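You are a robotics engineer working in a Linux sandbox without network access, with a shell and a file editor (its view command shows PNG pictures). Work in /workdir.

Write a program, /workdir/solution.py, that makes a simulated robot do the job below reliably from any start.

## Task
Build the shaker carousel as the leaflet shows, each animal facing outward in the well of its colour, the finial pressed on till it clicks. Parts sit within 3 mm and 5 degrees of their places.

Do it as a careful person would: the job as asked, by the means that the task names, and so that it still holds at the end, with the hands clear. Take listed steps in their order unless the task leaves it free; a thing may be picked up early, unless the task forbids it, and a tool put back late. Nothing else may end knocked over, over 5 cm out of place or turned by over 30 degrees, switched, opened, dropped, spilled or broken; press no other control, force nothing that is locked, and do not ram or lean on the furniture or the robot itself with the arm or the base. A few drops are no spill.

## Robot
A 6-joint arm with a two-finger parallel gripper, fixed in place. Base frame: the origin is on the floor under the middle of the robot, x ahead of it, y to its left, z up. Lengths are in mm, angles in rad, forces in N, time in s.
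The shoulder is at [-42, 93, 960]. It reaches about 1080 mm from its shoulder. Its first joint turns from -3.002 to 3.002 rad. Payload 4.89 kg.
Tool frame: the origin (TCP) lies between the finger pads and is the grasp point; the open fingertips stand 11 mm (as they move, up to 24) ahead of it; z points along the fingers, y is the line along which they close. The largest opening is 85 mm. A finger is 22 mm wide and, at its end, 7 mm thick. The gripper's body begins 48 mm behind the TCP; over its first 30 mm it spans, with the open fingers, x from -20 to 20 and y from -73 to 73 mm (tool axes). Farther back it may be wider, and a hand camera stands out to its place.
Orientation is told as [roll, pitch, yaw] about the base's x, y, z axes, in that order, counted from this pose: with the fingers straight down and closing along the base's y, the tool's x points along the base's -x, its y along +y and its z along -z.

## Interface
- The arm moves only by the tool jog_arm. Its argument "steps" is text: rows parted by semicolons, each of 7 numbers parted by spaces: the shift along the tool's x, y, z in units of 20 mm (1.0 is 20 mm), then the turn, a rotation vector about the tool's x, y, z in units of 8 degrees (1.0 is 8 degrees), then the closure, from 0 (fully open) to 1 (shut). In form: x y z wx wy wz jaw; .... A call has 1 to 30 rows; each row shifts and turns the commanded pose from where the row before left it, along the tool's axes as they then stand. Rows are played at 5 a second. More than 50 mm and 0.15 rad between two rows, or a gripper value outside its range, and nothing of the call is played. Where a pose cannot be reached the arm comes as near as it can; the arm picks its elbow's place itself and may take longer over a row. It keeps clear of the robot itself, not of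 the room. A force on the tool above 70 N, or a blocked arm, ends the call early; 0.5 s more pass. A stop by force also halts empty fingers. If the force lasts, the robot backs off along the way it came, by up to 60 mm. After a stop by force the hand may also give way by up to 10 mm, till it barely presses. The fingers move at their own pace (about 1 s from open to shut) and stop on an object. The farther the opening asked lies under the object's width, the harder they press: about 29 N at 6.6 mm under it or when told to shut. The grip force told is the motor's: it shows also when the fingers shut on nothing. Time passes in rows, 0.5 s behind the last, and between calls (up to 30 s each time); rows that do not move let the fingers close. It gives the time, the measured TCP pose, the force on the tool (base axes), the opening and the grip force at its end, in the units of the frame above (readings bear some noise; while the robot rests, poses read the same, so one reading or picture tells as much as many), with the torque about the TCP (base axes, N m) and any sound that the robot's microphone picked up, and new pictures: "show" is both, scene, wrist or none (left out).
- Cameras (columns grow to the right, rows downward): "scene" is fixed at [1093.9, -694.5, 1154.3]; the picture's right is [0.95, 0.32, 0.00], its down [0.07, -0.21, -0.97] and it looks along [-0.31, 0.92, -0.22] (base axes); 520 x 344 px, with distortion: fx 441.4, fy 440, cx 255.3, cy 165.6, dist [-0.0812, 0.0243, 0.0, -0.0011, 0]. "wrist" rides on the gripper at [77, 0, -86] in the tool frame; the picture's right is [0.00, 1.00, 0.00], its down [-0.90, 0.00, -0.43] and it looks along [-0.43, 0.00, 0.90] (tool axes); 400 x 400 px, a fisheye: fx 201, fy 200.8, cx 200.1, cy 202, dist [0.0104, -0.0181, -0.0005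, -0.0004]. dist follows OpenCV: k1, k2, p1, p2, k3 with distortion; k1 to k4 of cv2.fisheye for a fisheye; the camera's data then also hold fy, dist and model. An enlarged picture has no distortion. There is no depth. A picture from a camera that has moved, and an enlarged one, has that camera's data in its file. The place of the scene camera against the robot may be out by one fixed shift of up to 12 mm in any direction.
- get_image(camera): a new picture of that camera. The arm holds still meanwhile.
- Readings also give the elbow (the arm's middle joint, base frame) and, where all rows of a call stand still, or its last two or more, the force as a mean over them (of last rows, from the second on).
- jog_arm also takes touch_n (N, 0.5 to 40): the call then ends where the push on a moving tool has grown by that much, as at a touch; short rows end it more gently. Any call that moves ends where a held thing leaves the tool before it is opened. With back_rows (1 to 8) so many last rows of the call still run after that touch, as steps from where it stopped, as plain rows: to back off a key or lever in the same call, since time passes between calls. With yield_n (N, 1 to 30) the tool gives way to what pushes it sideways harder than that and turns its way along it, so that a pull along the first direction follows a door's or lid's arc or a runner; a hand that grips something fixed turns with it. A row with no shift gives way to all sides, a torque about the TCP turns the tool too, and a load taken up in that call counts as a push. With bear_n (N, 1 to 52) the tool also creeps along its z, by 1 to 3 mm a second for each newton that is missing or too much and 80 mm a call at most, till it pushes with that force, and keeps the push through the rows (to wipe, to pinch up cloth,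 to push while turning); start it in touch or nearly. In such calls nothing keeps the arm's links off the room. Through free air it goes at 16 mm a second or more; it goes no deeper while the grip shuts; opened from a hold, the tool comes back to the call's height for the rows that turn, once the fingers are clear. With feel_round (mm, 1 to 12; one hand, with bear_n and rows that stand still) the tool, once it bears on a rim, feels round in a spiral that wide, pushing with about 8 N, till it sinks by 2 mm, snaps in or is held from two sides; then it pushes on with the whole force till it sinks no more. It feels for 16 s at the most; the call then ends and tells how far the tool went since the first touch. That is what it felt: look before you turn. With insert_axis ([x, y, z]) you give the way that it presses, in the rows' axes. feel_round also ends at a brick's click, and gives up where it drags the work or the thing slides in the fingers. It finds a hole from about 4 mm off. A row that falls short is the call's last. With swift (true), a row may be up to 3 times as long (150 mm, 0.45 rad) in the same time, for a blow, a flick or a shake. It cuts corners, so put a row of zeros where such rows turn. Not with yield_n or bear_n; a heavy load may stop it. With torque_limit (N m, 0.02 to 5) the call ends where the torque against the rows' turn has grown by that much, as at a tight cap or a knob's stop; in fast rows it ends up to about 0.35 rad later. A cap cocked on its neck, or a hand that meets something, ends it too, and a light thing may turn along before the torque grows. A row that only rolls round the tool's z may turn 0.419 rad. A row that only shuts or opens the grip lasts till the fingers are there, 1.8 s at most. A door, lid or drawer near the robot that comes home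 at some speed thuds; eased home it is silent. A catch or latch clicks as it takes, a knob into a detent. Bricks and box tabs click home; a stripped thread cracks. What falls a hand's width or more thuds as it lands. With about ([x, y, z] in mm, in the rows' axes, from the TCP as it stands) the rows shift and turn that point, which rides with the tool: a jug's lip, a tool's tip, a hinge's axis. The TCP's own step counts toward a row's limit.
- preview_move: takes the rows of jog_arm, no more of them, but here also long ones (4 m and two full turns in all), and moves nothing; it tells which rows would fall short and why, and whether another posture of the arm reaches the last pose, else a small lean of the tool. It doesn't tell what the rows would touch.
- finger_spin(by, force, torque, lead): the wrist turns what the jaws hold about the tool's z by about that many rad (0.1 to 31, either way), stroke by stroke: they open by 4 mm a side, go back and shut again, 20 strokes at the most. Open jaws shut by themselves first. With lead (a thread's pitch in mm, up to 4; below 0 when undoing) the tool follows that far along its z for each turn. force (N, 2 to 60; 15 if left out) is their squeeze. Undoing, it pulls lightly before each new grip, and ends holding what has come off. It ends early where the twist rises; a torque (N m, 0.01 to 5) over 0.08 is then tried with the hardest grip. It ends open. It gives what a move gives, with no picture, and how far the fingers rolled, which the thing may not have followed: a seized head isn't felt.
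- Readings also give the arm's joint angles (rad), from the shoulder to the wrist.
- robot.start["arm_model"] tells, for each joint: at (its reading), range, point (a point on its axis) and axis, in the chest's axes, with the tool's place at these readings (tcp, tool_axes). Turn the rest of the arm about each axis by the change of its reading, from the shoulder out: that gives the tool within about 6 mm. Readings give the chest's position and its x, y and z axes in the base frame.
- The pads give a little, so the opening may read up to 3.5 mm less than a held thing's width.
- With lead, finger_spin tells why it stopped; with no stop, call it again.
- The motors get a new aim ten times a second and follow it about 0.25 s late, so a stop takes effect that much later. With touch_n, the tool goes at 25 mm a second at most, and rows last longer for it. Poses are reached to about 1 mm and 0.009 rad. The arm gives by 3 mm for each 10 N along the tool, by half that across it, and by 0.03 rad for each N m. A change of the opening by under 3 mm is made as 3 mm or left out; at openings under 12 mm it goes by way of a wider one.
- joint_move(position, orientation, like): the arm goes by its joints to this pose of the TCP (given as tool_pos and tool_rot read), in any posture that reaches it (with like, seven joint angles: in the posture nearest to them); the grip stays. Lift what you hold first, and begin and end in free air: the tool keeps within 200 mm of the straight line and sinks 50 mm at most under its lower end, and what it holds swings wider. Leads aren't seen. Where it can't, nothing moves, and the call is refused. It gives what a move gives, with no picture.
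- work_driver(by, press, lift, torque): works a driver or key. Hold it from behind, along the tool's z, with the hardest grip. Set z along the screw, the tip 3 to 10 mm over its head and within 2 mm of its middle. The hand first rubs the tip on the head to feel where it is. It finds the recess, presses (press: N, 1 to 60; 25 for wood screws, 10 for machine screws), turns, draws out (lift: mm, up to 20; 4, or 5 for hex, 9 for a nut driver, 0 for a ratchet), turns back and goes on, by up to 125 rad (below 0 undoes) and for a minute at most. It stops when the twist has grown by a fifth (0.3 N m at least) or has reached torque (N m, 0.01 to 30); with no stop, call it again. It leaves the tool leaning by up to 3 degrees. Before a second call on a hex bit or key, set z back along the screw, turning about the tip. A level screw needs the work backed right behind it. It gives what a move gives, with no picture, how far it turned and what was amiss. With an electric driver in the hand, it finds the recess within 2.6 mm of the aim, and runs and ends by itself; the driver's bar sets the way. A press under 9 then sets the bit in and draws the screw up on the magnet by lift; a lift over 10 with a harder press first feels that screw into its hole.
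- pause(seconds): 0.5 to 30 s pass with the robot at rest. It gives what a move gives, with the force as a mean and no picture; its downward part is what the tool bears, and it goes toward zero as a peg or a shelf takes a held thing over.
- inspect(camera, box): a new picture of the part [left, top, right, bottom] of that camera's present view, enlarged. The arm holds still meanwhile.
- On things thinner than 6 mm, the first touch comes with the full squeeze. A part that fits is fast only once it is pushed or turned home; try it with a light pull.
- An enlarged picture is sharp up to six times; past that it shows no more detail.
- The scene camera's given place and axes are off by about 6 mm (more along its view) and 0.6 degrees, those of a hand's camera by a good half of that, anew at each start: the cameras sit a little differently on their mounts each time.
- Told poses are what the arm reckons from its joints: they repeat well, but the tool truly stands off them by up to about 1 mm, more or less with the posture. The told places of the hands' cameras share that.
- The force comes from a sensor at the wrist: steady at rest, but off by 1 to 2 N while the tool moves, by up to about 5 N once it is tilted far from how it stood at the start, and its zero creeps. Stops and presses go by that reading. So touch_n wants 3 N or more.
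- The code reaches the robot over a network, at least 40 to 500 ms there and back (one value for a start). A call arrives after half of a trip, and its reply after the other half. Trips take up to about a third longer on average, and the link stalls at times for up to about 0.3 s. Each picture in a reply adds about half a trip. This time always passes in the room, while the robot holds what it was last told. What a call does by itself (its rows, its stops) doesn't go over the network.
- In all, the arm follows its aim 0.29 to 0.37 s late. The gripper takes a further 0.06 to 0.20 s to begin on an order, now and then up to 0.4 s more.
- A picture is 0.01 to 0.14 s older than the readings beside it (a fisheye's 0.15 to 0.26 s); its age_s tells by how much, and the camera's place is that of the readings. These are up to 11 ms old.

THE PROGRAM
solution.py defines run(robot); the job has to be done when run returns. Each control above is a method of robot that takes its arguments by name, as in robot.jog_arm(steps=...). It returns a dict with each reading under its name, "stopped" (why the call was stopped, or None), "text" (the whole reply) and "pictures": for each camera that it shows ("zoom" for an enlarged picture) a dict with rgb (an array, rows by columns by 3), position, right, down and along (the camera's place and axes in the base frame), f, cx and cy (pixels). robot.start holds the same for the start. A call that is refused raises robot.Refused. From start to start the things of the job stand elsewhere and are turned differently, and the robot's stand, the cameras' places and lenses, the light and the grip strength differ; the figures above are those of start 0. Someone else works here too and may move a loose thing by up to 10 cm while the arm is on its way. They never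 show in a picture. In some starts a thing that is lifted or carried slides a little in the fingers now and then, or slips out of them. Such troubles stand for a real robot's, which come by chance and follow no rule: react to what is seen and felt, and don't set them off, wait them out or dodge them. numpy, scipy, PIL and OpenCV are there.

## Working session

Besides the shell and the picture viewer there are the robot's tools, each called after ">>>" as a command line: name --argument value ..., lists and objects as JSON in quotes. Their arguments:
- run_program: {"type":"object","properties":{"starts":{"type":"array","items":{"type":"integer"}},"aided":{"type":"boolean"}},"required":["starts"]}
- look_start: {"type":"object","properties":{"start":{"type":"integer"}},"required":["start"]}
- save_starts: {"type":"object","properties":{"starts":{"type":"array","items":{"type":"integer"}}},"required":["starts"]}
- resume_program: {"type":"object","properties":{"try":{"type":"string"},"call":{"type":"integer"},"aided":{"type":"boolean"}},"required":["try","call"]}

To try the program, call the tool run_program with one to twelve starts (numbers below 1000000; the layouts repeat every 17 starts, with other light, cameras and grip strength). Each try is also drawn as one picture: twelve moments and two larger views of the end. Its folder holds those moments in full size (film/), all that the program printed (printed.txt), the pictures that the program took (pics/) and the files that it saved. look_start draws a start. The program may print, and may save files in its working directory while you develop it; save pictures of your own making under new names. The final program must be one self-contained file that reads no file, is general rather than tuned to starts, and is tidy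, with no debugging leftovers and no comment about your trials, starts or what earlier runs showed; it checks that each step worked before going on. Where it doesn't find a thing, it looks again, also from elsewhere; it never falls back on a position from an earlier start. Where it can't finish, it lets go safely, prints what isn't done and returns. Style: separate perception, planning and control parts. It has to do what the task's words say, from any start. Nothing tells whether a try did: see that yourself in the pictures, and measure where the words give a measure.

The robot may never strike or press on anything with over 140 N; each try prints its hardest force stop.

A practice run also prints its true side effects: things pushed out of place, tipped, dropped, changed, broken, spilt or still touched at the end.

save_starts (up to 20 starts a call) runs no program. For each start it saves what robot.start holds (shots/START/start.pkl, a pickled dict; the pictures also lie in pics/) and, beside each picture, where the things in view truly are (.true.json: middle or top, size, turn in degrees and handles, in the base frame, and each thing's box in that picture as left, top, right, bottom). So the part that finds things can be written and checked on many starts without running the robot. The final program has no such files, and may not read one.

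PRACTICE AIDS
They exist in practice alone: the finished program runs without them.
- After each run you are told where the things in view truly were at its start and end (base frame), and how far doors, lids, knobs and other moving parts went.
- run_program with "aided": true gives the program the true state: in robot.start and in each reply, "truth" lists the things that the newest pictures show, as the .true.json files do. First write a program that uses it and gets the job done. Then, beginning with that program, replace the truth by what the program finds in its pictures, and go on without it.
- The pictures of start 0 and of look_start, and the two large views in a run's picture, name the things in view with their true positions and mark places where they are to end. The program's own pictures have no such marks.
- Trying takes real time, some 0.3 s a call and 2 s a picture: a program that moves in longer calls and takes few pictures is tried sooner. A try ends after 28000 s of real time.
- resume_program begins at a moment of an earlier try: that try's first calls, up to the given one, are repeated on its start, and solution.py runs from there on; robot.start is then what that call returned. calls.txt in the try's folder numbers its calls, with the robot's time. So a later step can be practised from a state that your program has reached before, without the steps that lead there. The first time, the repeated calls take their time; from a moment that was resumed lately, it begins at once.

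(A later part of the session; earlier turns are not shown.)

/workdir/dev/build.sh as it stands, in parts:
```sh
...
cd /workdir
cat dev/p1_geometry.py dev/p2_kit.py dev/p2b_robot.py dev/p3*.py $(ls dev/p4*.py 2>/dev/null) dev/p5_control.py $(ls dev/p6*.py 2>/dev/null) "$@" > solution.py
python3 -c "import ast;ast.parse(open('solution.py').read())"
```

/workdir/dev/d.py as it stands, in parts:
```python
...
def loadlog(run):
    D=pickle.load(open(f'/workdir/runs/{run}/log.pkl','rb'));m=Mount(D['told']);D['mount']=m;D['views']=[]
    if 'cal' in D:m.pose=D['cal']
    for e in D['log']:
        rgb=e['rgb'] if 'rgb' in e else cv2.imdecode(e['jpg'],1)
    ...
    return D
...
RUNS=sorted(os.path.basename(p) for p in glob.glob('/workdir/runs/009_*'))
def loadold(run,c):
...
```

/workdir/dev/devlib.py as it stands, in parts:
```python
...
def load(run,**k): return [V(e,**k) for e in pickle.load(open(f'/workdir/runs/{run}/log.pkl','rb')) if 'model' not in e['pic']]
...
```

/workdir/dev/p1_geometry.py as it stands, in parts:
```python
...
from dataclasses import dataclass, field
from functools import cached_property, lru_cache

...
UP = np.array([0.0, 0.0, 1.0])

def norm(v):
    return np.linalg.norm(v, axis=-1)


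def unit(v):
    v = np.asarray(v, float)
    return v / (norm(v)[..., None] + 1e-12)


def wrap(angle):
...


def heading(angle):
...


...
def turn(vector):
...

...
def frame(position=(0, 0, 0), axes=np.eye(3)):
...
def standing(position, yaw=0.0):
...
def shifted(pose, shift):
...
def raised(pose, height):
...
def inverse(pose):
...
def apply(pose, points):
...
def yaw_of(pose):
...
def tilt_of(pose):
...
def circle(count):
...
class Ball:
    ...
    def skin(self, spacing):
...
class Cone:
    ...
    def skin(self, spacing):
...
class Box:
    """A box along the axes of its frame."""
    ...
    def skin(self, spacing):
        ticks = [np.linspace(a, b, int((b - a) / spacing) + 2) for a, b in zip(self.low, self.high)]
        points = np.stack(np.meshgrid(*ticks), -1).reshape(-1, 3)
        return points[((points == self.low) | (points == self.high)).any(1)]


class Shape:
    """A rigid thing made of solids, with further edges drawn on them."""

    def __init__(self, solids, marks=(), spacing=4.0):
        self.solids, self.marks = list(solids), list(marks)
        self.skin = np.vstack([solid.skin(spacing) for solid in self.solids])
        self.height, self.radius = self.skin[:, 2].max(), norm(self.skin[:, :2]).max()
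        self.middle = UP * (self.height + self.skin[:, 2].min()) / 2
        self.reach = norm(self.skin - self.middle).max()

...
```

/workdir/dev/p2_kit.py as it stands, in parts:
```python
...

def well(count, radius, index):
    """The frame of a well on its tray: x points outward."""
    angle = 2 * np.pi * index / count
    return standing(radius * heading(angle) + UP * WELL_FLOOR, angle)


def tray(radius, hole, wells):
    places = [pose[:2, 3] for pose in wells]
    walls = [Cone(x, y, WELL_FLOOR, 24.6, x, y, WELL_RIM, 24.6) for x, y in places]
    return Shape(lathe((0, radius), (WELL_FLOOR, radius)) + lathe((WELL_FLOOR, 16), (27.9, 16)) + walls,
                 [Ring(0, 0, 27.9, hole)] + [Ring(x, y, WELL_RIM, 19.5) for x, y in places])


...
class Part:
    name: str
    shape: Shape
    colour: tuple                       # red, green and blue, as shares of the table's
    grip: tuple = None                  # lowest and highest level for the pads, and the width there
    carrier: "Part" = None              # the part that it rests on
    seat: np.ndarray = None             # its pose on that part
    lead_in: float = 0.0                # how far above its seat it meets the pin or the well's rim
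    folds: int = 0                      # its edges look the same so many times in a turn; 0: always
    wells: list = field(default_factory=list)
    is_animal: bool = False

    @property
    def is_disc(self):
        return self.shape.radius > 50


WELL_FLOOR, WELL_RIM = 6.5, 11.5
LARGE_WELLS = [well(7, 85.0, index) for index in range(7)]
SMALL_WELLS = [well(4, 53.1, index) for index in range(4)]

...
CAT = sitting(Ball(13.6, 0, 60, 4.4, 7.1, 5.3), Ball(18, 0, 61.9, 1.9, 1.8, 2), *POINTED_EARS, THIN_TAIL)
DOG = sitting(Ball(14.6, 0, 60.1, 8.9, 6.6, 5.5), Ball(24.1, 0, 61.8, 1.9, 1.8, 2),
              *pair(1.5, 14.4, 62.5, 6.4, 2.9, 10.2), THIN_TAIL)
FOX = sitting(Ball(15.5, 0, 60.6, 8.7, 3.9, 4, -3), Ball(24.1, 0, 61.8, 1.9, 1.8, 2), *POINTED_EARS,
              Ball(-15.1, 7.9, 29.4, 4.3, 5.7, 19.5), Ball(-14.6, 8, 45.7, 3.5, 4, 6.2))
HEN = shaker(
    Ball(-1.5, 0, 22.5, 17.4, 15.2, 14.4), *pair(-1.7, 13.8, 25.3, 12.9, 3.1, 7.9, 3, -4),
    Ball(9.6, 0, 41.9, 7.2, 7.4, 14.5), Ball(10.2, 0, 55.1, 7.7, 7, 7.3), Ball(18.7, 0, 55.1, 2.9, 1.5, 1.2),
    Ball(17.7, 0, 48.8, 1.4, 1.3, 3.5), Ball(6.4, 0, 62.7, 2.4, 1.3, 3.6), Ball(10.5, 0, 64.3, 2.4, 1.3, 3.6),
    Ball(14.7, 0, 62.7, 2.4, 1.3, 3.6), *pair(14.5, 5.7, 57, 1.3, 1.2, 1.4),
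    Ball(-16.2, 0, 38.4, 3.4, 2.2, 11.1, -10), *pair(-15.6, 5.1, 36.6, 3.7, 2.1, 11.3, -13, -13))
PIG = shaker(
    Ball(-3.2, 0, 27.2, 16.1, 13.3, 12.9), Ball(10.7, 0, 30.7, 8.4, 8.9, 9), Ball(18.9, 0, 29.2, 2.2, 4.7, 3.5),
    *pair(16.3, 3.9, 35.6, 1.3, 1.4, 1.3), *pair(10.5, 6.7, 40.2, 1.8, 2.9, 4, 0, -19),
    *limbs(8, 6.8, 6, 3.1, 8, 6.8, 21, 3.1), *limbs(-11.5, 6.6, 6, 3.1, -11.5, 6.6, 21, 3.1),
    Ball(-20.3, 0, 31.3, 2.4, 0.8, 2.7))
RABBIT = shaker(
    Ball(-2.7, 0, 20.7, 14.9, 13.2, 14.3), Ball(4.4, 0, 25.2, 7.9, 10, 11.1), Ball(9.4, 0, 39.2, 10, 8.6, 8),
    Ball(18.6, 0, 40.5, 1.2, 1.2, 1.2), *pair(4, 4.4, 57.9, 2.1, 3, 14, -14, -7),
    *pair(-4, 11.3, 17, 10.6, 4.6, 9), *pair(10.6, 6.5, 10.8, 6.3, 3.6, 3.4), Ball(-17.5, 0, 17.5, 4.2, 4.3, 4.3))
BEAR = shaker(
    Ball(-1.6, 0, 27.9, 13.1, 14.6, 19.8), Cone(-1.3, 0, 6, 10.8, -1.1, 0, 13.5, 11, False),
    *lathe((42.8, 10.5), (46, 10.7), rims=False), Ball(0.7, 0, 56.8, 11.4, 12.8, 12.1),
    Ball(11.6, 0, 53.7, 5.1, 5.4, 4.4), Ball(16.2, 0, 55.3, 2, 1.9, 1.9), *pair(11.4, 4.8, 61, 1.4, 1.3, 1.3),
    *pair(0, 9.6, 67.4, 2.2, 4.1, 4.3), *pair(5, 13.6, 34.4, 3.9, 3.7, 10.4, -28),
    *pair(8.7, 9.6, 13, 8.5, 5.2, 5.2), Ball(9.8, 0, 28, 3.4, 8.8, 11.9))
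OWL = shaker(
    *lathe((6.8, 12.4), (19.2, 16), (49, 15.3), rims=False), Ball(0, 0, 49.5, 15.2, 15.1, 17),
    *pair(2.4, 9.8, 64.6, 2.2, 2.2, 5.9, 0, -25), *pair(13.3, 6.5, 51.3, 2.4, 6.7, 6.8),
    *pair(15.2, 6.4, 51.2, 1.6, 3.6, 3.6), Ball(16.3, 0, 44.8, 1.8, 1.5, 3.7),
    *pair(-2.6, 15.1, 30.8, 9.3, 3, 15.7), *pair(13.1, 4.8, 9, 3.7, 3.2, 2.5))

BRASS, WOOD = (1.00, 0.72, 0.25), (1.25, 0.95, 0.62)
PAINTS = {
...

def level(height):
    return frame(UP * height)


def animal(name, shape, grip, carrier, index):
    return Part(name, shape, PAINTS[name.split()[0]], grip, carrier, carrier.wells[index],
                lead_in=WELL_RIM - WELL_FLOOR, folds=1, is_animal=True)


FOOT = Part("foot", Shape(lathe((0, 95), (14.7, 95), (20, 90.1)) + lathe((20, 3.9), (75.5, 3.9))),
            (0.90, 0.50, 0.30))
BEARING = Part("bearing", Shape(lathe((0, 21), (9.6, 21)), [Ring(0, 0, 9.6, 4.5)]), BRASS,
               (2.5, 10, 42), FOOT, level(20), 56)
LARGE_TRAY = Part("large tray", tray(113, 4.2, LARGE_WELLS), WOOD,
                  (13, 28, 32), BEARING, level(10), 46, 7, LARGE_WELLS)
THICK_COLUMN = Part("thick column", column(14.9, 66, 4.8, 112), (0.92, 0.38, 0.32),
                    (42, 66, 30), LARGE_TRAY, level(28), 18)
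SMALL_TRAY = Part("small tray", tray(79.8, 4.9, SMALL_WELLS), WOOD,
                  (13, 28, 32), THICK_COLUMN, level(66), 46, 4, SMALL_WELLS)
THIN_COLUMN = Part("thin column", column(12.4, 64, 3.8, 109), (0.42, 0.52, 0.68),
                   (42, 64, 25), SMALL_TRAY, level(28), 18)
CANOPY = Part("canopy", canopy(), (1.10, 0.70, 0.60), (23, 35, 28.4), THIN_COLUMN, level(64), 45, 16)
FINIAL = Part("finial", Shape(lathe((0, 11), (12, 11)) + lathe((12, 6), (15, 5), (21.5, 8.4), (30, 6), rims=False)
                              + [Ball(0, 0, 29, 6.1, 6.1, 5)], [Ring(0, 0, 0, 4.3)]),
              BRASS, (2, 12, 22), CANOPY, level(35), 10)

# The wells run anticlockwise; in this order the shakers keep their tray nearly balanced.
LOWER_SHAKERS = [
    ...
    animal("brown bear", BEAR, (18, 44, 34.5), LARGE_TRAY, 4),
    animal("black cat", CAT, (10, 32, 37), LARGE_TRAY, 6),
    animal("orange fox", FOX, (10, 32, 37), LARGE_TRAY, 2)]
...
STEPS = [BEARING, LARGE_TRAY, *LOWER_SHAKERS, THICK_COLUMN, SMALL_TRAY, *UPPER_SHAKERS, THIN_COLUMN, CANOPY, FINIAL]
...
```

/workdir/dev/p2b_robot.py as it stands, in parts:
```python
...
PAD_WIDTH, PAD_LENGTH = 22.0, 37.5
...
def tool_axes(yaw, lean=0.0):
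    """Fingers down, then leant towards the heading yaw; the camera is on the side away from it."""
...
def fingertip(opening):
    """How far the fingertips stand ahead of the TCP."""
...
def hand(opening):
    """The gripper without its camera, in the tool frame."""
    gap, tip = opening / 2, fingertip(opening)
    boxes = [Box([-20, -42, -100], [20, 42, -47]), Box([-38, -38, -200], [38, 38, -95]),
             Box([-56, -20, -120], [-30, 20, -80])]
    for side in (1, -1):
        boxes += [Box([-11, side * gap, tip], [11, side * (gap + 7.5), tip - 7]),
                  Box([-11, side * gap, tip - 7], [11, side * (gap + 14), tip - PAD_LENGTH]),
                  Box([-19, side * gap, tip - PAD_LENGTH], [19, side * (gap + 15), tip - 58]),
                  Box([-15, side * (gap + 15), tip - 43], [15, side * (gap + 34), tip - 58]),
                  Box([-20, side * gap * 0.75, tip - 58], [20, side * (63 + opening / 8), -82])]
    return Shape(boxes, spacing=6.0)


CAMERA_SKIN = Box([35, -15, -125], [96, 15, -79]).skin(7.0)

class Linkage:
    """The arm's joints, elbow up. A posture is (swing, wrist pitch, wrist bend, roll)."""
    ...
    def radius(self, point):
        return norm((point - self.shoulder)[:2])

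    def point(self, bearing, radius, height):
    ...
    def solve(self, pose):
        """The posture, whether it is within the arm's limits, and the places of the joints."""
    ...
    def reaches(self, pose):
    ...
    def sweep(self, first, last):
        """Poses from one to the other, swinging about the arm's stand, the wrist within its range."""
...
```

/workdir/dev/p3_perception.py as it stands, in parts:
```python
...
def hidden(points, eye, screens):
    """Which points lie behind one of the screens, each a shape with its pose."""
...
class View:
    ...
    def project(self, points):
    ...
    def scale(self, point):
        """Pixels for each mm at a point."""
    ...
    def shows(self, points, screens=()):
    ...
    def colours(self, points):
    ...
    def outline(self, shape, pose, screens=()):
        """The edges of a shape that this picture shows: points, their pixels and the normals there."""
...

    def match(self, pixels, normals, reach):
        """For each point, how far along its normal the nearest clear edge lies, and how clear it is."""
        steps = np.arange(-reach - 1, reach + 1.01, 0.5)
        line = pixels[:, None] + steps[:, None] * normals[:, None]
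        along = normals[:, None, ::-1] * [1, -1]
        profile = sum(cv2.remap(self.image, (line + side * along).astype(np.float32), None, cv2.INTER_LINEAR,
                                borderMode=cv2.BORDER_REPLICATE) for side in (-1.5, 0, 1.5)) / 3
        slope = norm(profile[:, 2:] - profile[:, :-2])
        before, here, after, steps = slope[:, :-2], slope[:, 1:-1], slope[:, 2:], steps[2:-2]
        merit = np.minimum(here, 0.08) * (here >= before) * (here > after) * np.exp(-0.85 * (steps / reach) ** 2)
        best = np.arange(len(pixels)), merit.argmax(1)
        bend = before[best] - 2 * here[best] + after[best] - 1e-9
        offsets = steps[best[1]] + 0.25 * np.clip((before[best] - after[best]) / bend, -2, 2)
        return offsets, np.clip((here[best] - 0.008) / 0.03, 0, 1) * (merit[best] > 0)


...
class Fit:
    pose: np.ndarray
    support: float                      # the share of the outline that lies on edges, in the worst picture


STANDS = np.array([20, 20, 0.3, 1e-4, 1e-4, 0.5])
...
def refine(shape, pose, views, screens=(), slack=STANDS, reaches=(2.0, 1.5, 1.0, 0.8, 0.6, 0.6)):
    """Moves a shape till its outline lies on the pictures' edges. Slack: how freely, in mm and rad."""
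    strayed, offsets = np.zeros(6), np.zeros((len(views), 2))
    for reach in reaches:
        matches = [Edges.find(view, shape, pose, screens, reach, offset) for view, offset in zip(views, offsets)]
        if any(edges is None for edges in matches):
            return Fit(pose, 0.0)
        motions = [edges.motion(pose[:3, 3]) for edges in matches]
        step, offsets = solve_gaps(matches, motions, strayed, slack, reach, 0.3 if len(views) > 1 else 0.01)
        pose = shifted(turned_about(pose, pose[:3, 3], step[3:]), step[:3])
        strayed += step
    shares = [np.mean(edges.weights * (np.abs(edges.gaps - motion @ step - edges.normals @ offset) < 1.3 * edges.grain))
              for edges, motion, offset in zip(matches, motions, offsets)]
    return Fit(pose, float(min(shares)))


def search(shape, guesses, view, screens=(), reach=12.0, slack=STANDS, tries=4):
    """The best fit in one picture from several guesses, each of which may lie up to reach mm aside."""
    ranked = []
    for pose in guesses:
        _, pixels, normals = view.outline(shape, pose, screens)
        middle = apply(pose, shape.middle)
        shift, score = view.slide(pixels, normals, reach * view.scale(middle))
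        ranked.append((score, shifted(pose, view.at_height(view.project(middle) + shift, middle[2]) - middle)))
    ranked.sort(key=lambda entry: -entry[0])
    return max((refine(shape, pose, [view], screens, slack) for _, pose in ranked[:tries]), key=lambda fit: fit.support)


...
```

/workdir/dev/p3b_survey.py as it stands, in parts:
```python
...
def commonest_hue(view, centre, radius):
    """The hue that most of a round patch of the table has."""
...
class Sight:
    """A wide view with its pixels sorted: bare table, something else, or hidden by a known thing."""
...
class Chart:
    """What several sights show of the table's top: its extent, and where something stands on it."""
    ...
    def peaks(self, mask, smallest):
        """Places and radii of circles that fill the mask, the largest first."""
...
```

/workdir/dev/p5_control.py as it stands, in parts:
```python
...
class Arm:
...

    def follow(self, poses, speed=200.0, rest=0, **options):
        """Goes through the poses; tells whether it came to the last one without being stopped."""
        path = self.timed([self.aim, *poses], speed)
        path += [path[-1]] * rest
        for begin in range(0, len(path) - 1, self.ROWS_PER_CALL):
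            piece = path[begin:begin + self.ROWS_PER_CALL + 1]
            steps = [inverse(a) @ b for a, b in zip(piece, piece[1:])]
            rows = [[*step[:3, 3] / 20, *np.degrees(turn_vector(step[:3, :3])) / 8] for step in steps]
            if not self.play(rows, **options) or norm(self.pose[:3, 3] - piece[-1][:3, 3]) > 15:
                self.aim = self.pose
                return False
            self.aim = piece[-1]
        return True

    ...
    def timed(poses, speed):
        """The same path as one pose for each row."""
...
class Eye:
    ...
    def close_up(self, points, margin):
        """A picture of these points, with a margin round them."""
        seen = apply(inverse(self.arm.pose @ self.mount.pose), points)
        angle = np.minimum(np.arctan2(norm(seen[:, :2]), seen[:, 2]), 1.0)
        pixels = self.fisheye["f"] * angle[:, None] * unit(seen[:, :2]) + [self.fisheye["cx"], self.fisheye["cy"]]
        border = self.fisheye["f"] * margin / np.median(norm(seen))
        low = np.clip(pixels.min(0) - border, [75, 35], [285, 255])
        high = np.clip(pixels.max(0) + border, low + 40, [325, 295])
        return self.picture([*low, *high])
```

```bash
cd /workdir; cat > tmp/t.py <<'E'
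exec(open('/workdir/dev/d.py').read())
SH=dict(hen=HEN,pig=PIG,fox=FOX,cat=CAT,dog=DOG,rabbit=RABBIT,bear=BEAR,owl=OWL);rng=np.random.default_rng(0);R={};t=time.time()
def sc(v,shape,pose):
    _,u,n=v.outline(shape,pose);tt=n[:,::-1]*[1,-1]
    S=lambda p:cv2.remap(v.image,p[:,None].astype(np.float32),None,cv2.INTER_LINEAR)[:,0]
    a=norm(S(u+n)-S(u-n));b=norm(S(u+tt)-S(u-tt))
    side=np.maximum(norm(S(u+4*n)-S(u+2*n)),norm(S(u-4*n)-S(u-2*n)))
    return [np.mean((a-b)/(np.hypot(a,b)+.03)),np.mean((a>2.5*b)&(a>side)&(a>.02)),np.mean(np.clip((a-np.maximum(2*b,side))/(a+.02),0,1))]
for run,c in(('006_start7',7),('006_start11',11)):
  for v in loadold(run,c):
    if 'shaker' not in v.tag:continue
    n=v.tag.split()[0];T=min([t for t in v.e['truth'] if t['name']==v.tag],key=lambda t:norm(v.project(np.array(t['centre']))-200))
    P=np.array([*T['centre'][:2],740]);yaw=np.radians(T['yaw']-90);p=P+[*rng.uniform(-6,6,2),0]
    G=[standing(p,a) for a in np.arange(24)*np.pi/12]
    f=search(SH[n],[standing(p,yaw)],v)
    w=search(SH[n],[g for g in G if abs(wrap(yaw_of(g)-yaw))>.7],v,tries=2);O=SH['dog' if n=='owl' else 'owl']
    o=search(O,G[::2],v,tries=2)
    R.setdefault(n,[]).append([sc(v,SH[n],f.pose),sc(v,SH[n],w.pose),sc(v,O,o.pose)])
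for n,r in R.items():
    r=np.array(r);print(f'{n:7}','right min',r[:,0].min(0),'mean',r[:,0].mean(0),'wrongyaw max',r[:,1].max(0),'ratio',(r[:,1]/r[:,0]).max(0),'other max',r[:,2].max(0))
print(time.time()-t)
E
python3 tmp/t.py
```

```text
dog     right min [0.35 0.38 0.16] mean [0.49 0.53 0.25] wrongyaw max [0.37 0.39 0.21] ratio [0.73 0.76 0.67] other max [0.35 0.41 0.2 ]
rabbit  right min [0.18 0.27 0.13] mean [0.46 0.55 0.28] wrongyaw max [0.29 0.36 0.17] ratio [0.77 0.59 0.52] other max [0.28 0.36 0.17]
cat     right min [0.4  0.44 0.17] mean [0.52 0.55 0.27] wrongyaw max [0.44 0.47 0.21] ratio [0.79 0.83 0.8 ] other max [0.31 0.37 0.2 ]
owl     right min [0.32 0.35 0.11] mean [0.55 0.62 0.3 ] wrongyaw max [0.44 0.55 0.28] ratio [0.76 0.79 0.81] other max [0.26 0.31 0.15]
hen     right min [0.47 0.54 0.23] mean [0.51 0.6  0.26] wrongyaw max [0.33 0.37 0.16] ratio [0.61 0.6  0.59] other max [0.35 0.4  0.2 ]
bear    right min [0.53 0.57 0.24] mean [0.56 0.65 0.32] wrongyaw max [0.4  0.47 0.25] ratio [0.69 0.71 0.67] other max [0.34 0.47 0.23]
fox     right min [0.45 0.44 0.18] mean [0.52 0.6  0.27] wrongyaw max [0.36 0.41 0.16] ratio [0.67 0.63 0.58] other max [0.32 0.41 0.17]
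pig     right min [0.33 0.4  0.19] mean [0.38 0.48 0.22] wrongyaw max [0.28 0.42 0.19] ratio [0.7  0.81 0.79] other max [0.29 0.35 0.17]
32.661468505859375
```

```bash
cd /workdir; python3 - <<'E'
import re
s=open('dev/p3_perception.py').read()
s=s.replace('''    def match(self, pixels, normals, reach):''','''    def sample(self, pixels):
        return cv2.remap(self.image, pixels.astype(np.float32), None, cv2.INTER_LINEAR, borderMode=cv2.BORDER_REPLICATE)

    def support(self, pixels, normals):
        """How well an outline lies on edges that run its way: about 0.5 for a good fit."""
        crosswise, lengthwise = (norm(self.sample((pixels + way)[None]) - self.sample((pixels - way)[None]))
                                 for way in (normals, normals[:, ::-1] * [1, -1]))
        return float(np.sum((crosswise - lengthwise) / (np.hypot(crosswise, lengthwise) + 0.03)) / (len(pixels) + 10))

    def match(self, pixels, normals, reach):''')
s=s.replace('''        profile = sum(cv2.remap(self.image, (line + side * along).astype(np.float32), None, cv2.INTER_LINEAR,
                                borderMode=cv2.BORDER_REPLICATE) for side in (-1.5, 0, 1.5)) / 3
''','''        profile = sum(self.sample(line + side * along) for side in (-1.5, 0, 1.5)) / 3
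''')
a=s.index('    shares = [np.mean(edges.weights');b=s.index('def search(')
s=s[:a]+'''    return Fit(pose, min(view.support(view.project(edges.points + edges.shift(step)) + offset * view.scale(pose[:3, 3]),
                                      edges.normals) for view, edges, offset in zip(views, matches, offsets)))


'''+s[b:]
s=s.replace('''    return Fit(pose, min(view.support(view.project(edges.points + edges.shift(step)) + offset * view.scale(pose[:3, 3]),
                                      edges.normals) for view, edges, offset in zip(views, matches, offsets)))
''','''    supports = []
    for view, offset in zip(views, offsets):
        _, pixels, normals = view.outline(shape, pose, screens)
        supports.append(view.support(pixels + offset * view.scale(pose[:3, 3]), normals) if len(pixels) else 0.0)
    return Fit(pose, min(supports))
''')
s=s.replace("support: float                      # the share of the outline that lies on edges, in the worst picture","support: float                      # how well the outline lies on edges, in the worst picture")
open('dev/p3_perception.py','w').write(s)

s=open('dev/p1_geometry.py').read()
s=s.replace('''        ticks = [np.linspace(a, b, int((b - a) / spacing) + 2) for a, b in zip(self.low, self.high)]
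        points = np.stack(np.meshgrid(*ticks), -1).reshape(-1, 3)
        return points[((points == self.low) | (points == self.high)).any(1)]
''','''        """Only the corners, whatever the spacing."""
        return np.stack(np.meshgrid(*zip(self.low, self.high)), -1).reshape(-1, 3)

    def distance(self, points):
        """Distance of points from the box; below zero inside it."""
        beyond = np.maximum(self.low - points, points - self.high)
        return norm(np.maximum(beyond, 0)) + np.minimum(beyond.max(1), 0)
''')
s=s.replace("def __init__(self, solids, marks=(), spacing=4.0):","def __init__(self, solids, marks=()):").replace("solid.skin(spacing) for solid in self.solids","solid.skin(4.0) for solid in self.solids")
s=s.replace('''def norm(v):
    return np.linalg.norm(v, axis=-1)''','''def norm(v):
    return np.sqrt(np.einsum("...i,...i", v, v))''')
open('dev/p1_geometry.py','w').write(s)

s=open('dev/p2b_robot.py').read()
s=s.replace("return Shape(boxes, spacing=6.0)","return Shape(boxes)").replace("CAMERA_SKIN = Box([35, -15, -125], [96, 15, -79]).skin(7.0)","CAMERA = Shape([Box([35, -15, -125], [96, 15, -79])])")
open('dev/p2b_robot.py','w').write(s)

s=open('dev/p2_kit.py').read()
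a=s.index('BRASS, WOOD =');b=s.index('def level(')
s=s[:a]+'''WOOD = (1.34, 0.97, 0.61)
PAINTS = {
    "white": (1.16, 0.98, 0.86), "pink": (1.27, 0.78, 0.76), "orange": (0.94, 0.51, 0.30),
    "blue": (0.44, 0.51, 0.66), "brown": (0.57, 0.40, 0.32), "green": (0.53, 0.61, 0.38),
    "black": (0.29, 0.27, 0.27), "yellow": (1.09, 0.82, 0.37), "purple": (0.63, 0.43, 0.58),
    "red": (0.74, 0.32, 0.28), "teal": (0.41, 0.57, 0.53)}


'''+s[b:]
s=s.replace("(0.90, 0.50, 0.30)","(0.74, 0.44, 0.30)").replace("4.5)]), BRASS,","4.5)]), (1.23, 0.86, 0.32),").replace("(0.92, 0.38, 0.32)","(0.81, 0.38, 0.32)").replace("(0.42, 0.52, 0.68)","(0.45, 0.50, 0.59)").replace("BRASS, (2, 12, 22)","(0.79, 0.58, 0.27), (2, 12, 22)")
s=s.replace("(42, 66, 30)","(46, 66, 30)").replace("(42, 64, 25)","(43, 64, 25)").replace("(10, 32, 37)","(14, 32, 37)")
s=s.replace('''    wells: list = field(default_factory=list)
''','''    spots: list = field(default_factory=list)       # places and colours that tell those turns apart
''')
s=s.replace('''    return Part(name, shape, PAINTS[name.split()[0]], grip, carrier, carrier.wells[index],
                lead_in=WELL_RIM - WELL_FLOOR, folds=1, is_animal=True)
''','''    paint = name.split()[0]
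    return Part(name, shape, PAINTS[paint], grip, carrier, {**LARGE_WELLS, **SMALL_WELLS}[paint],
                lead_in=WELL_RIM - WELL_FLOOR, folds=1, is_animal=True)


def well_spots(wells):
    return [(pose[:3, 3], PAINTS[paint]) for paint, pose in wells.items()]
''').replace("def animal(name, shape, grip, carrier, index):","def animal(name, shape, grip, carrier):")
s=re.sub(r"(_TRAY), \d\)",r"\1)",s)
s=s.replace('''def well(count, radius, index):
    """The frame of a well on its tray: x points outward."""
    angle = 2 * np.pi * index / count
    return standing(radius * heading(angle) + UP * WELL_FLOOR, angle)
''','''def ring_of_wells(radius, *paints):
    """The frames of a tray's wells, anticlockwise: x points outward."""
    angles = np.arange(len(paints)) * 2 * np.pi / len(paints)
    return {paint: standing(radius * heading(angle) + UP * WELL_FLOOR, angle) for paint, angle in zip(paints, angles)}
''').replace("for pose in wells]","for pose in wells.values()]")
s=s.replace("LARGE_WELLS = [well(7, 85.0, index) for index in range(7)]",'LARGE_WELLS = ring_of_wells(85.0, "white", "pink", "orange", "blue", "brown", "green", "black")')
s=s.replace("SMALL_WELLS = [well(4, 53.1, index) for index in range(4)]",'SMALL_WELLS = ring_of_wells(53.1, "yellow", "purple", "red", "teal")')
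s=s.replace("7, LARGE_WELLS)","7, well_spots(LARGE_WELLS))").replace("4, SMALL_WELLS)","4, well_spots(SMALL_WELLS))")
s=s.replace("level(64), 45, 16)",'''level(64), 45, 16,
              [(60 * heading((index + 0.5) * np.pi / 8) + 12.4 * UP, PAINTS[("red", "white")[index % 2]])
               for index in range(16)])''')
s=s.replace("# The wells run anticlockwise; in this order the shakers keep their tray nearly balanced.","# In this order the shakers keep their tray nearly balanced.")
open('dev/p2_kit.py','w').write(s)

s=open('dev/p5_control.py').read()
a=s.index('    def follow(');b=s.index('        for begin in range')
s=s[:a]+'''    def follow(self, *legs, speed=200.0, rest=0, **options):
        """Goes along the legs, each a list of poses; tells whether it came to the end without being stopped."""
        path = [self.aim]
        for leg in legs:
            path += self.timed([path[-1], *leg], speed)[len(path) == 1:]
        path += [path[-1]] * rest
'''+s[b:]
s=s.replace("[75, 35], [285, 255])","[30, 10], [330, 255])").replace("[325, 295])","[370, 295])")
open('dev/p5_control.py','w').write(s)
E
cat > dev/p3c_bench.py <<'E'


# ======================================================================================================
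# Perception: which part is where
# ======================================================================================================

def colour_gap(colour, paint):
    """How unlike a colour is to a paint, both as shares of the table's colour; up to about 2 is alike."""
    seen, known = hue(150 * np.array([colour, paint]))
    shade = np.log(np.mean(colour) / np.mean(paint)) / 0.2
    return np.hypot(norm((seen - known) / ([0.08, 0.035] + 0.12 * np.abs(known))), shade)


def lying_poses(part, position, rolls, headings):
    """Poses of a part that lies on its side with its middle over a position."""
    shape, poses = part.shape, []
    centre = shape.skin.mean(0)
    for roll in np.arange(rolls) * 2 * np.pi / rolls:
        choices = [turn([0, np.pi / 2 + pitch, 0]) @ turn(roll * UP) for pitch in np.linspace(-0.5, 0.5, 41)]
        axes = min(choices, key=lambda axes: ((centre - shape.skin) @ axes[2]).max())
        origin = -axes @ shape.middle * [1, 1, 0] - UP * (shape.skin @ axes[2]).min()
        poses += [standing(position, yaw) @ frame(origin, axes) for yaw in np.arange(headings) * 2 * np.pi / headings]
    return poses


def standing_poses(part, position):
    count = {0: 1, 1: 24}.get(part.folds, 8)
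    return [standing(position, 2 * np.pi / max(part.folds, 1) * index / count) for index in range(count)]


def is_upright(pose):
    return tilt_of(pose) < 0.3


def resting_slack(pose):
    """How a thing on the table may differ from a guess of its pose."""
    return STANDS if is_upright(pose) else np.array([10, 10, 1.5, 0.2, 0.2, 0.4])


class Bench:
    """What is known of the table and of the things on it."""

    def __init__(self, height):
        self.height, self.hue, self.chart = height, None, None
        self.poses = {}                 # of every part that has been found, and is not in the hand
        self.views = {}                 # the close look on which a loose part's pose rests
        self.built = []
        self.strangers = np.zeros((0, 3))

    def screens(self, *but):
        return [(part.shape, pose) for part, pose in self.poses.items() if part not in but]

    def points(self, parts):
        return np.vstack([np.zeros((0, 3))] + [apply(self.poses[part], part.shape.skin) for part in parts])

    def obstacles(self, *but):
        return np.vstack([self.strangers, self.points(part for part in self.poses if part not in but)])

    def forget(self, part):
        self.poses.pop(part, None)
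        self.views.pop(part, None)

    def riders(self, part):
        """The built parts that rest on a part, directly or not."""
        return [rider for other in self.built if other.carrier is part for rider in [other, *self.riders(other)]]

    def update(self, part, pose):
        """A part of the carousel has been measured anew: what it bears goes with it."""
        motion = pose @ inverse(self.poses[part])
        for other in [part, *self.riders(part)]:
            self.poses[other] = motion @ self.poses[other]

    def seat(self, part):
        """Where a part belongs. Both trays and the canopy are turned alike, as on the leaflet."""
        pose = self.poses[part.carrier] @ part.seat
        if part in (SMALL_TRAY, CANOPY):
            pose = pose @ standing((0, 0, 0), yaw_of(self.poses[LARGE_TRAY]) - yaw_of(pose))
        return pose

    def draw_chart(self, views):
        carousel = [(part.shape, self.poses[part]) for part in self.built if len(self.built) > 1]
        self.chart = Chart([Sight(view, self.hue, self.height, carousel) for view in views], self.height)

    def hue_gap(self, view, points, paint):
        """How unlike the hue at these points is to a paint's."""
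        known = hue(150 * np.array(paint))
        return norm((np.median(hue(view.colours(points)), 0) - self.hue - known) / ([0.14, 0.06] + 0.3 * np.abs(known)))

    def wears_its_colour(self, part, pose, view):
        """Whether the part's own colour is seen where it is thought to be."""
        points = apply(pose, part.shape.skin)
        points = points[view.shows(points, [(part.shape, raised(pose, -0.5)), *self.screens(part)])]
        return len(points) > 10 and (part.is_disc or self.hue_gap(view, points, part.colour) < 2.5)

    def turn_by_colour(self, part, pose, view):
        """Of the turns in which a disc's edges look the same, the one that its colours show."""
        def mismatch(turned):
            places = apply(turned, [place for place, _ in part.spots])
            seen = view.shows(places, self.screens(part))
            gaps = [min(self.hue_gap(view, place + 3 * circle(6) @ np.eye(3)[:2], paint), 5)
                    for place, (_, paint) in zip(places, part.spots)]
            return np.sum(seen * gaps)

        return min((pose @ standing((0, 0, 0), 2 * np.pi * index / part.folds) for index in range(part.folds)),
                   key=mismatch) if part.spots else pose

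    def find_disc(self, part):
        """The best fit of a disc to a round patch of the chart, or None."""
        fits = []
        for place, radius in self.chart.peaks(self.chart.taken, 50):
            if abs(radius - part.shape.radius) < 30:
                rim = place + part.shape.radius * circle(24) @ np.eye(3)[:2]
                view = max((sight.view for sight in self.chart.sights),
                           key=lambda view: view.shows(rim).sum() - norm(view.eye - place) / 100)
                fit = search(part.shape, standing_poses(part, place), view, reach=30,
                             slack=STANDS + [0, 0, 4, 0, 0, 0], tries=3)
                fit.pose = self.turn_by_colour(part, fit.pose, view)
                fit.pose[2, 3] = self.height
                fits.append(fit)
        return max((fit for fit in fits if fit.support > 0.3), key=lambda fit: fit.support, default=None)

    def unexplained(self, margin):
        """The taken cells of the chart that no known part accounts for."""
        cells = self.chart.taken.copy()
        if self.poses:
            cells[cells] = cKDTree(self.points(self.poses)[:, :2]).query(self.chart.places[cells][:, :2])[0] > margin
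        return cells

    def find_small_parts(self, parts, refuted):
        """Shares the small blobs of the chart out among parts; refuted lists (part, place) that proved wrong."""
        cells = self.unexplained(6)
        cells &= ~ndimage.binary_dilation(ndimage.binary_opening(cells, iterations=22), iterations=8)
        blobs = [self.chart.blob(*peak) for peak in self.chart.peaks(cells, 7)]
        costs = np.zeros((len(parts), len(blobs)))
        for (row, column), _ in np.ndenumerate(costs):
            part, blob = parts[row], blobs[column]
            size = np.hypot((blob.radius - 3 - part.shape.skin[0, :2] @ part.shape.skin[0, :2] ** 0) / 4, 0)
            size = np.hypot((blob.radius - 3 - norm(part.shape.skin[0])) / 4, (blob.height - 18 - part.shape.height) / 20)
            wrong = any(other is part and norm(place - blob.position) < 20 for other, place in refuted)
            costs[row, column] = min(colour_gap(blob.colour, part.colour) + min(size, 2.5) + 20 * wrong, 9)
        return {parts[row]: blobs[column].position for row, column in zip(*linear_sum_assignment(costs))
                if costs[row, column] < 9}

    def mark_strangers(self):
        """Whatever else stands on the table becomes an obstacle, as tall as it may be."""
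        cells = ndimage.binary_opening(self.unexplained(16), iterations=5)
        places = self.chart.places[::4, ::4][cells[::4, ::4]]
        tops = self.chart.tops(places, 280)
        self.strangers = np.vstack([places[tops >= z] + z * UP for z in range(0, 280, 10)])

    def identify(self, part, place, view):
        """The pose of a loose part near a place, standing or lying, from a close look; or None."""
        screens = self.screens(part)
        fit = search(part.shape, standing_poses(part, place), view, screens, reach=18)
        if not part.is_disc and (fit.support < 0.46 or part is FINIAL):
            guesses = lying_poses(part, place, 10 if part.is_animal else 1, 20 if part.is_animal else 36)
            lying = search(part.shape, guesses, view, screens, 15 + part.shape.height / 4, resting_slack(guesses[0]), 10)
            fit = max(fit, lying, key=lambda fit: fit.support)
        if fit.support > 0.25 and self.wears_its_colour(part, fit.pose, view):
            return self.turn_by_colour(part, fit.pose, view)
        return None
E
sed -i '/part.shape.skin\[0, :2\] @/d' dev/p3c_bench.py
cat > dev/p4_planning.py <<'E'


# ======================================================================================================
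# Planning
# ======================================================================================================

@dataclass
class Load:
    part: Part
    pose: np.ndarray                    # in the tool frame


@dataclass
class Transfer:
    grasp: np.ndarray                   # the tool's pose in the part's frame
    opening: int                        # of the fingers on the way in and out
    goal: np.ndarray                    # where the part is to stand


def grasp_on(part, pose, direction, lean, table):
    """The tool's pose in a part's frame that lays the pads on its grip, or None where the table is in the way."""
    low, high, width = part.grip
    sine, tip = abs(np.sin(lean)), fingertip(width)
    aside, back = np.clip(15 * lean, -5, 5), 10 * sine
    axes = tool_axes(direction, lean)
    height = low + back * np.cos(lean) + (PAD_WIDTH / 2 - abs(aside)) * sine
    grasp = frame(height * UP - axes @ [aside, 0, tip - back], axes)
    corners = apply(pose @ grasp, [[side * PAD_WIDTH / 2, 0, tip] for side in (1, -1)])
    grasp = shifted(grasp, max(table + 2 - corners[:, 2].min(), 0) * pose[2, :3])
    return grasp if apply(inverse(grasp), (high - 1) * UP)[2] < tip - 4 else None


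class Planner:
    """Finds viewpoints, grasps and routes on which hand, arm and load keep clear of everything known."""

    FAR = 30.0                          # clearances beyond this are not told apart
    LEANS = np.array([0, 0.17, 0.35, 0.52, 0.7, 0.87, 1.0, 1.13, 1.3, 1.57])

    def __init__(self, linkage, bench):
        self.linkage, self.bench = linkage, bench

    def clearances(self, tool, opening, points, load=None):
        """How far the robot and its load stay from the points, and how far from the table."""
        joints = self.linkage.solve(tool)[2]
        bodies = [hand(opening), CAMERA]
        lowest = min(apply(tool, body.skin)[:, 2].min() for body in bodies)
        if load:
            lowest = min(lowest, apply(tool @ load.pose, load.part.shape.skin[::3])[:, 2].min())
        arm_lowest = joints[:, 2].min() - self.linkage.THICKNESS
        gap, tall = self.FAR, points[points[:, 2] > arm_lowest - self.FAR]
        for start, end in zip(joints, joints[1:]):
            share = np.clip((tall - start) @ (end - start) / norm(end - start) ** 2, 0, 1)
            gap = (norm(tall - start - share[:, None] * (end - start)) - self.linkage.THICKNESS).min(initial=gap)
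        local = apply(inverse(tool), points[points[:, 2] > lowest - self.FAR])
        near = local[(np.abs(local[:, 1]) < 90 + self.FAR) & (np.abs(local[:, 0] - 20) < 80 + self.FAR)]
        for box in (box for body in bodies for box in body.solids):
            gap = box.distance(near).min(initial=gap)
        if load:
            local, shape = apply(inverse(load.pose), local), load.part.shape
            beyond = np.maximum(norm(local[:, :2]) - shape.radius, np.abs(local[:, 2] - shape.middle[2]) - shape.middle[2])
            gap = beyond.min(initial=gap)
        return gap, min(lowest, arm_lowest) - self.bench.height

    def aloft(self, pose, height):
        """The pose raised to a height, and drawn in as far as the arm's reach needs."""
        pose = raised(pose, max(height - pose[2, 3], 0))
        inward = -heading(self.linkage.bearing(pose[:3, 3]))
        choices = (shifted(pose, step * inward) for step in range(0, 200, 8))
        return next(filter(self.linkage.reaches, choices), pose)

    def route(self, start, goal, opening, load=None):
        """Legs from start to goal: up, across as low as is safe, and down. None if there is no way."""
        points = self.bench.obstacles()
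        lower = min(start[2, 3], goal[2, 3])
        for height in np.arange(lower, self.bench.height + 520, 20):
            path = self.linkage.sweep(self.aloft(start, height), self.aloft(goal, height))
            path = [self.aloft(pose, 0) for pose in path]
            if all(self.linkage.reaches(pose) and min(self.clearances(pose, opening, points, load)) > 16
                   for pose in path[1:]):
                return [path[:1], path[1:], [goal]]
        return None

    def viewpoint(self, shape, pose, screens, tool, mount, opening, load=None, unlike=None):
        """A tool pose near the present one for a slanting, open view of a shape, from another side than unlike."""
        middle, points = apply(pose, shape.middle), self.bench.obstacles()
        bearing, roll = self.linkage.bearing(middle), self.linkage.solve(tool)[0][3]
        candidates = []
        for yaw, lean, slant, farther in product(np.linspace(-2.8, 2.8, 13), (0, 0.25, 0.5, 0.75),
                                                 (0.4, -0.2, -0.4) if load else (0.4,), (0, 50, 110, 180)):
            axes = tool_axes(bearing + yaw, lean)
            ray = axes @ [-np.sin(slant), 0, np.cos(slant)]
            eye = middle - (190 + 0.7 * shape.reach + farther) * ray
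            cost = 0.1 * abs(yaw + roll) + 2 * abs(lean + slant - 0.68) + farther / 150
            if unlike is not None:
                cost += 3 * max(ray @ unit(middle - unlike) - 0.7, 0) / 0.3
            candidates.append((cost, frame(eye - axes @ mount[:3, 3], axes), eye))
        best, best_cost = None, np.inf
        for cost, candidate, eye in sorted(candidates, key=lambda entry: entry[0]):
            if cost >= best_cost:
                break
            if self.linkage.reaches(candidate) and min(self.clearances(candidate, opening, points, load)) > 20:
                outline = apply(pose, shape.outline(apply(inverse(pose), eye))[0])[::2]
                blinds = [(hand(opening), candidate)] + ([(load.part.shape, candidate @ load.pose)] if load else [])
                beside = unit(outline - eye) @ (candidate @ mount)[:3, 2] < np.cos(0.95)
                cost += 8 * np.mean(beside | hidden(outline, eye, blinds + screens))
                if cost < best_cost:
                    best, best_cost = candidate, cost
        return best

    def crowding(self, tool, opening, firm, others, rise):
        """The cost of going straight down to a tool pose: infinite where the hand would touch something."""
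        if not (self.linkage.reaches(tool) and self.linkage.reaches(raised(tool, rise))):
            return np.inf
        if min(self.clearances(tool, opening, firm)) < 1.0:
            return np.inf
        gap = min(self.clearances(raised(tool, step), opening, others)[0] for step in (0, 20, 45))
        return np.inf if gap < 3 else max(12 - gap, 0) ** 2 / 25

    def grasps(self, part):
        """Grasps of a part as it lies now, with their costs, the best first."""
        pose, found = self.bench.poses[part], []
        for direction, lean in product(np.arange(48) * np.pi / 24, np.union1d(self.LEANS, -self.LEANS)):
            axes = pose[:3, :3] @ tool_axes(direction, lean)
            slant = np.arccos(np.clip(-axes[2, 2], -1, 1))
            if abs(axes[2, 1]) < 0.07 + (tilt_of(pose) if is_upright(pose) else 0) and slant < 1.6:
                grasp = grasp_on(part, pose, direction, lean, self.bench.height)
                if grasp is not None and self.linkage.reaches(pose @ grasp):
                    cost = 2 * abs(lean) + 2 * slant + 0.1 * abs(self.linkage.solve(pose @ grasp)[0][3])
                    if part.is_animal:
                        cost += 4 * abs(np.sin(direction)) + 0.3 * (1 + np.cos(direction))
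                    found.append((cost, grasp))
        return sorted(found, key=lambda entry: entry[0])

    def transfer(self, part, goals, base, steepest):
        """The best way to take a part and stand it at one of the goals, on the base part or the table."""
        pose, bench = self.bench.poses[part], self.bench
        beneath = [other for other in bench.poses if other.is_disc and other is not part]
        own, others = bench.points([part, *beneath]), bench.obstacles(part, *beneath)
        rest, best, best_cost = bench.obstacles(part, *base, *beneath), None, np.inf
        support = bench.points([*base, *beneath])
        for cost, grasp in self.grasps(part):
            if cost >= best_cost:
                break
            if -grasp[2, 2] < np.cos(steepest):
                continue
            picks = [(self.crowding(pose @ grasp, opening, own, others, 60) + extra, opening)
                     for opening, extra in ((round(part.grip[2] + 16), 0), (round(part.grip[2] + 9), 1))]
            pick_cost, opening = min(picks)
            roll = self.linkage.solve(pose @ grasp)[0][3]
            options = []
            for extra, goal in goals:
                posture, possible, _ = self.linkage.solve(goal @ grasp)
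                if possible and abs(posture[3]) < 2.9:
                    options.append((cost + pick_cost + extra + 0.1 * abs(posture[3] - roll), goal))
            for total, goal in sorted(options, key=lambda entry: entry[0]):
                if total >= best_cost:
                    break
                total += self.crowding(goal @ grasp, opening, support, rest, part.lead_in + 30)
                if total < best_cost:
                    best, best_cost = Transfer(grasp, opening, goal), total
        return best

    def to_seat(self, part):
        seat = self.bench.seat(part)
        turns = 1 if part.is_animal or part is SMALL_TRAY else 8 if part is CANOPY else 16
        goals = [(0, seat @ standing((0, 0, 0), 2 * np.pi * index / turns)) for index in range(turns)]
        steepest = 0.4 if part.is_animal else 1.6 if part is FINIAL else 1.05 if part is CANOPY else 0.55
        return self.transfer(part, goals, [part.carrier], steepest)

    def parking_places(self, part, near):
        """Free places on the table, well within reach, with a cost for their distance from a point."""
        chart = self.bench.chart
        inland = ndimage.distance_transform_edt(chart.table) * chart.CELL > part.shape.radius + 40
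        places = chart.places[::10, ::10][inland[::10, ::10]]
        room = cKDTree(self.bench.obstacles(part)[:, :2]).query(places[:, :2])[0] - part.shape.radius
        radii = self.linkage.radius(places)
        costs = norm((places - near)[:, :2]) / 200 + np.maximum(60 - room, 0) / 15
        good = (room > 18) & (radii > 480) & (radii < 860)
        return sorted(zip(costs[good], places[good]), key=lambda entry: entry[0])

    def to_table(self, part):
        places = self.parking_places(part, self.bench.poses[part][:3, 3])[:60:3]
        goals = [(cost, standing(place, yaw)) for cost, place in places for yaw in np.arange(12) * np.pi / 6]
        return self.transfer(part, goals, [], 1.6)
E
sed -i 's/^from functools import cached_property, lru_cache/from functools import cached_property, lru_cache\nfrom itertools import product/' dev/p1_geometry.py
sed -i 's/return norm((point - self.shoulder)\[:2\])/return norm((point - self.shoulder)[..., :2])/' dev/p2b_robot.py
cat > tmp/t.py <<'E'
exec(open('/workdir/dev/d.py').read())
M=pickle.load(open('/workdir/tmp/mounts.pkl','rb'))
names=['foot','bearing','large tray','white hen','pink pig','orange fox','blue rabbit','brown bear','green owl','black cat','thick column','small tray','yellow hen','purple owl','red dog','teal bear']
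for r in RUNS:
    D=loadlog(r);S=[v for v in D['views'] if v.tag=='survey'];t=time.time();K=Linkage(D['start'])
    T={n:np.array([*t['centre'][:2],t['yaw']]) for n,t in zip(names,D['truth'])}
    s=D['scene'];c=s['position']+s['along']*(830-s['position'][2])/s['along'][2];c[2]=740
    B=Bench(740.);B.hue=commonest_hue(S[4],c,250);B.draw_chart(S);f=B.find_disc(FOOT);o=f'{r[4:]} foot {f.support:.2f} {norm(f.pose[:2,3]-T["foot"][:2]):.0f}'
    D['mount'].pose=M[r];B.draw_chart(S)
    for p in (FOOT,LARGE_TRAY,SMALL_TRAY,CANOPY):
        f=B.find_disc(p)
        if not f:o+=' | MISSING '+p.name;continue
        B.poses[p]=f.pose;o+=f' | {f.support:.2f} '+(f'{norm(f.pose[:2,3]-T[p.name][:2]):.1f}' if p.name in T else f'r={K.radius(f.pose[:3,3]):.0f}')
        if 'tray' in p.name:o+=f' {np.degrees(wrap(yaw_of(f.pose)-np.radians(T[p.name][2]-90))):.0f}'
    P=[p for p in STEPS if not p.is_disc];A=B.find_small_parts(P,[])
    o+=' '+str([p.name for p in P if p not in A or (p.name in T and norm(A[p][:2]-T[p.name][:2])>14)])+f' thin {K.radius(A[THIN_COLUMN]):.0f} fin {K.radius(A[FINIAL]):.0f} {time.time()-t:.0f}s'
    print(o)
E
python3 tmp/t.py
```

```text
start102 foot 0.75 7 | 0.75 0.2 | 0.59 0.7 -2 | 0.60 2.4 1 | 0.53 r=1000 [] thin 757 fin 806 8s
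start103 foot 0.71 3 | 0.71 0.1 | 0.58 1.2 -1 | 0.56 1.4 -0 | 0.50 r=963 [] thin 751 fin 720 8s
start104 foot 0.60 4 | 0.61 0.5 | 0.59 0.3 -1 | 0.59 1.0 1 | 0.48 r=1061 [] thin 746 fin 730 8s
start106 foot 0.70 2 | 0.70 0.6 | 0.62 1.0 1 | 0.60 0.5 -1 | 0.54 r=920 [] thin 787 fin 692 6s
start107 foot 0.70 3 | 0.69 1.2 | 0.61 1.7 -0 | 0.59 1.2 1 | 0.48 r=902 [] thin 680 fin 880 7s
start108 foot 0.53 3 | 0.63 1.8 | 0.60 2.8 -2 | 0.59 2.1 -4 | 0.50 r=1035 [] thin 814 fin 708 7s
start110 foot 0.62 2 | 0.62 0.4 | 0.64 0.7 -1 | 0.63 0.4 0 | 0.46 r=884 [] thin 720 fin 701 8s
start111 foot 0.75 3 | 0.75 0.5 | 0.59 1.4 1 | 0.61 1.4 1 | 0.51 r=946 [] thin 619 fin 743 9s
start114 foot 0.60 3 | 0.60 1.0 | 0.62 0.4 0 | 0.60 0.3 -0 | 0.51 r=1035 [] thin 815 fin 892 8s
start116 foot 0.77 6 | 0.76 1.9 | 0.61 0.9 0 | 0.59 1.3 0 | 0.55 r=860 [] thin 786 fin 725 8s
start117 foot 0.66 3 | 0.66 1.6 | 0.65 0.8 -1 | 0.63 2.0 1 | 0.51 r=955 [] thin 764 fin 894 7s
start118 foot 0.57 5 | 0.58 0.8 | 0.59 0.8 3 | 0.59 0.8 5 | 0.55 r=874 [] thin 630 fin 697 7s
```

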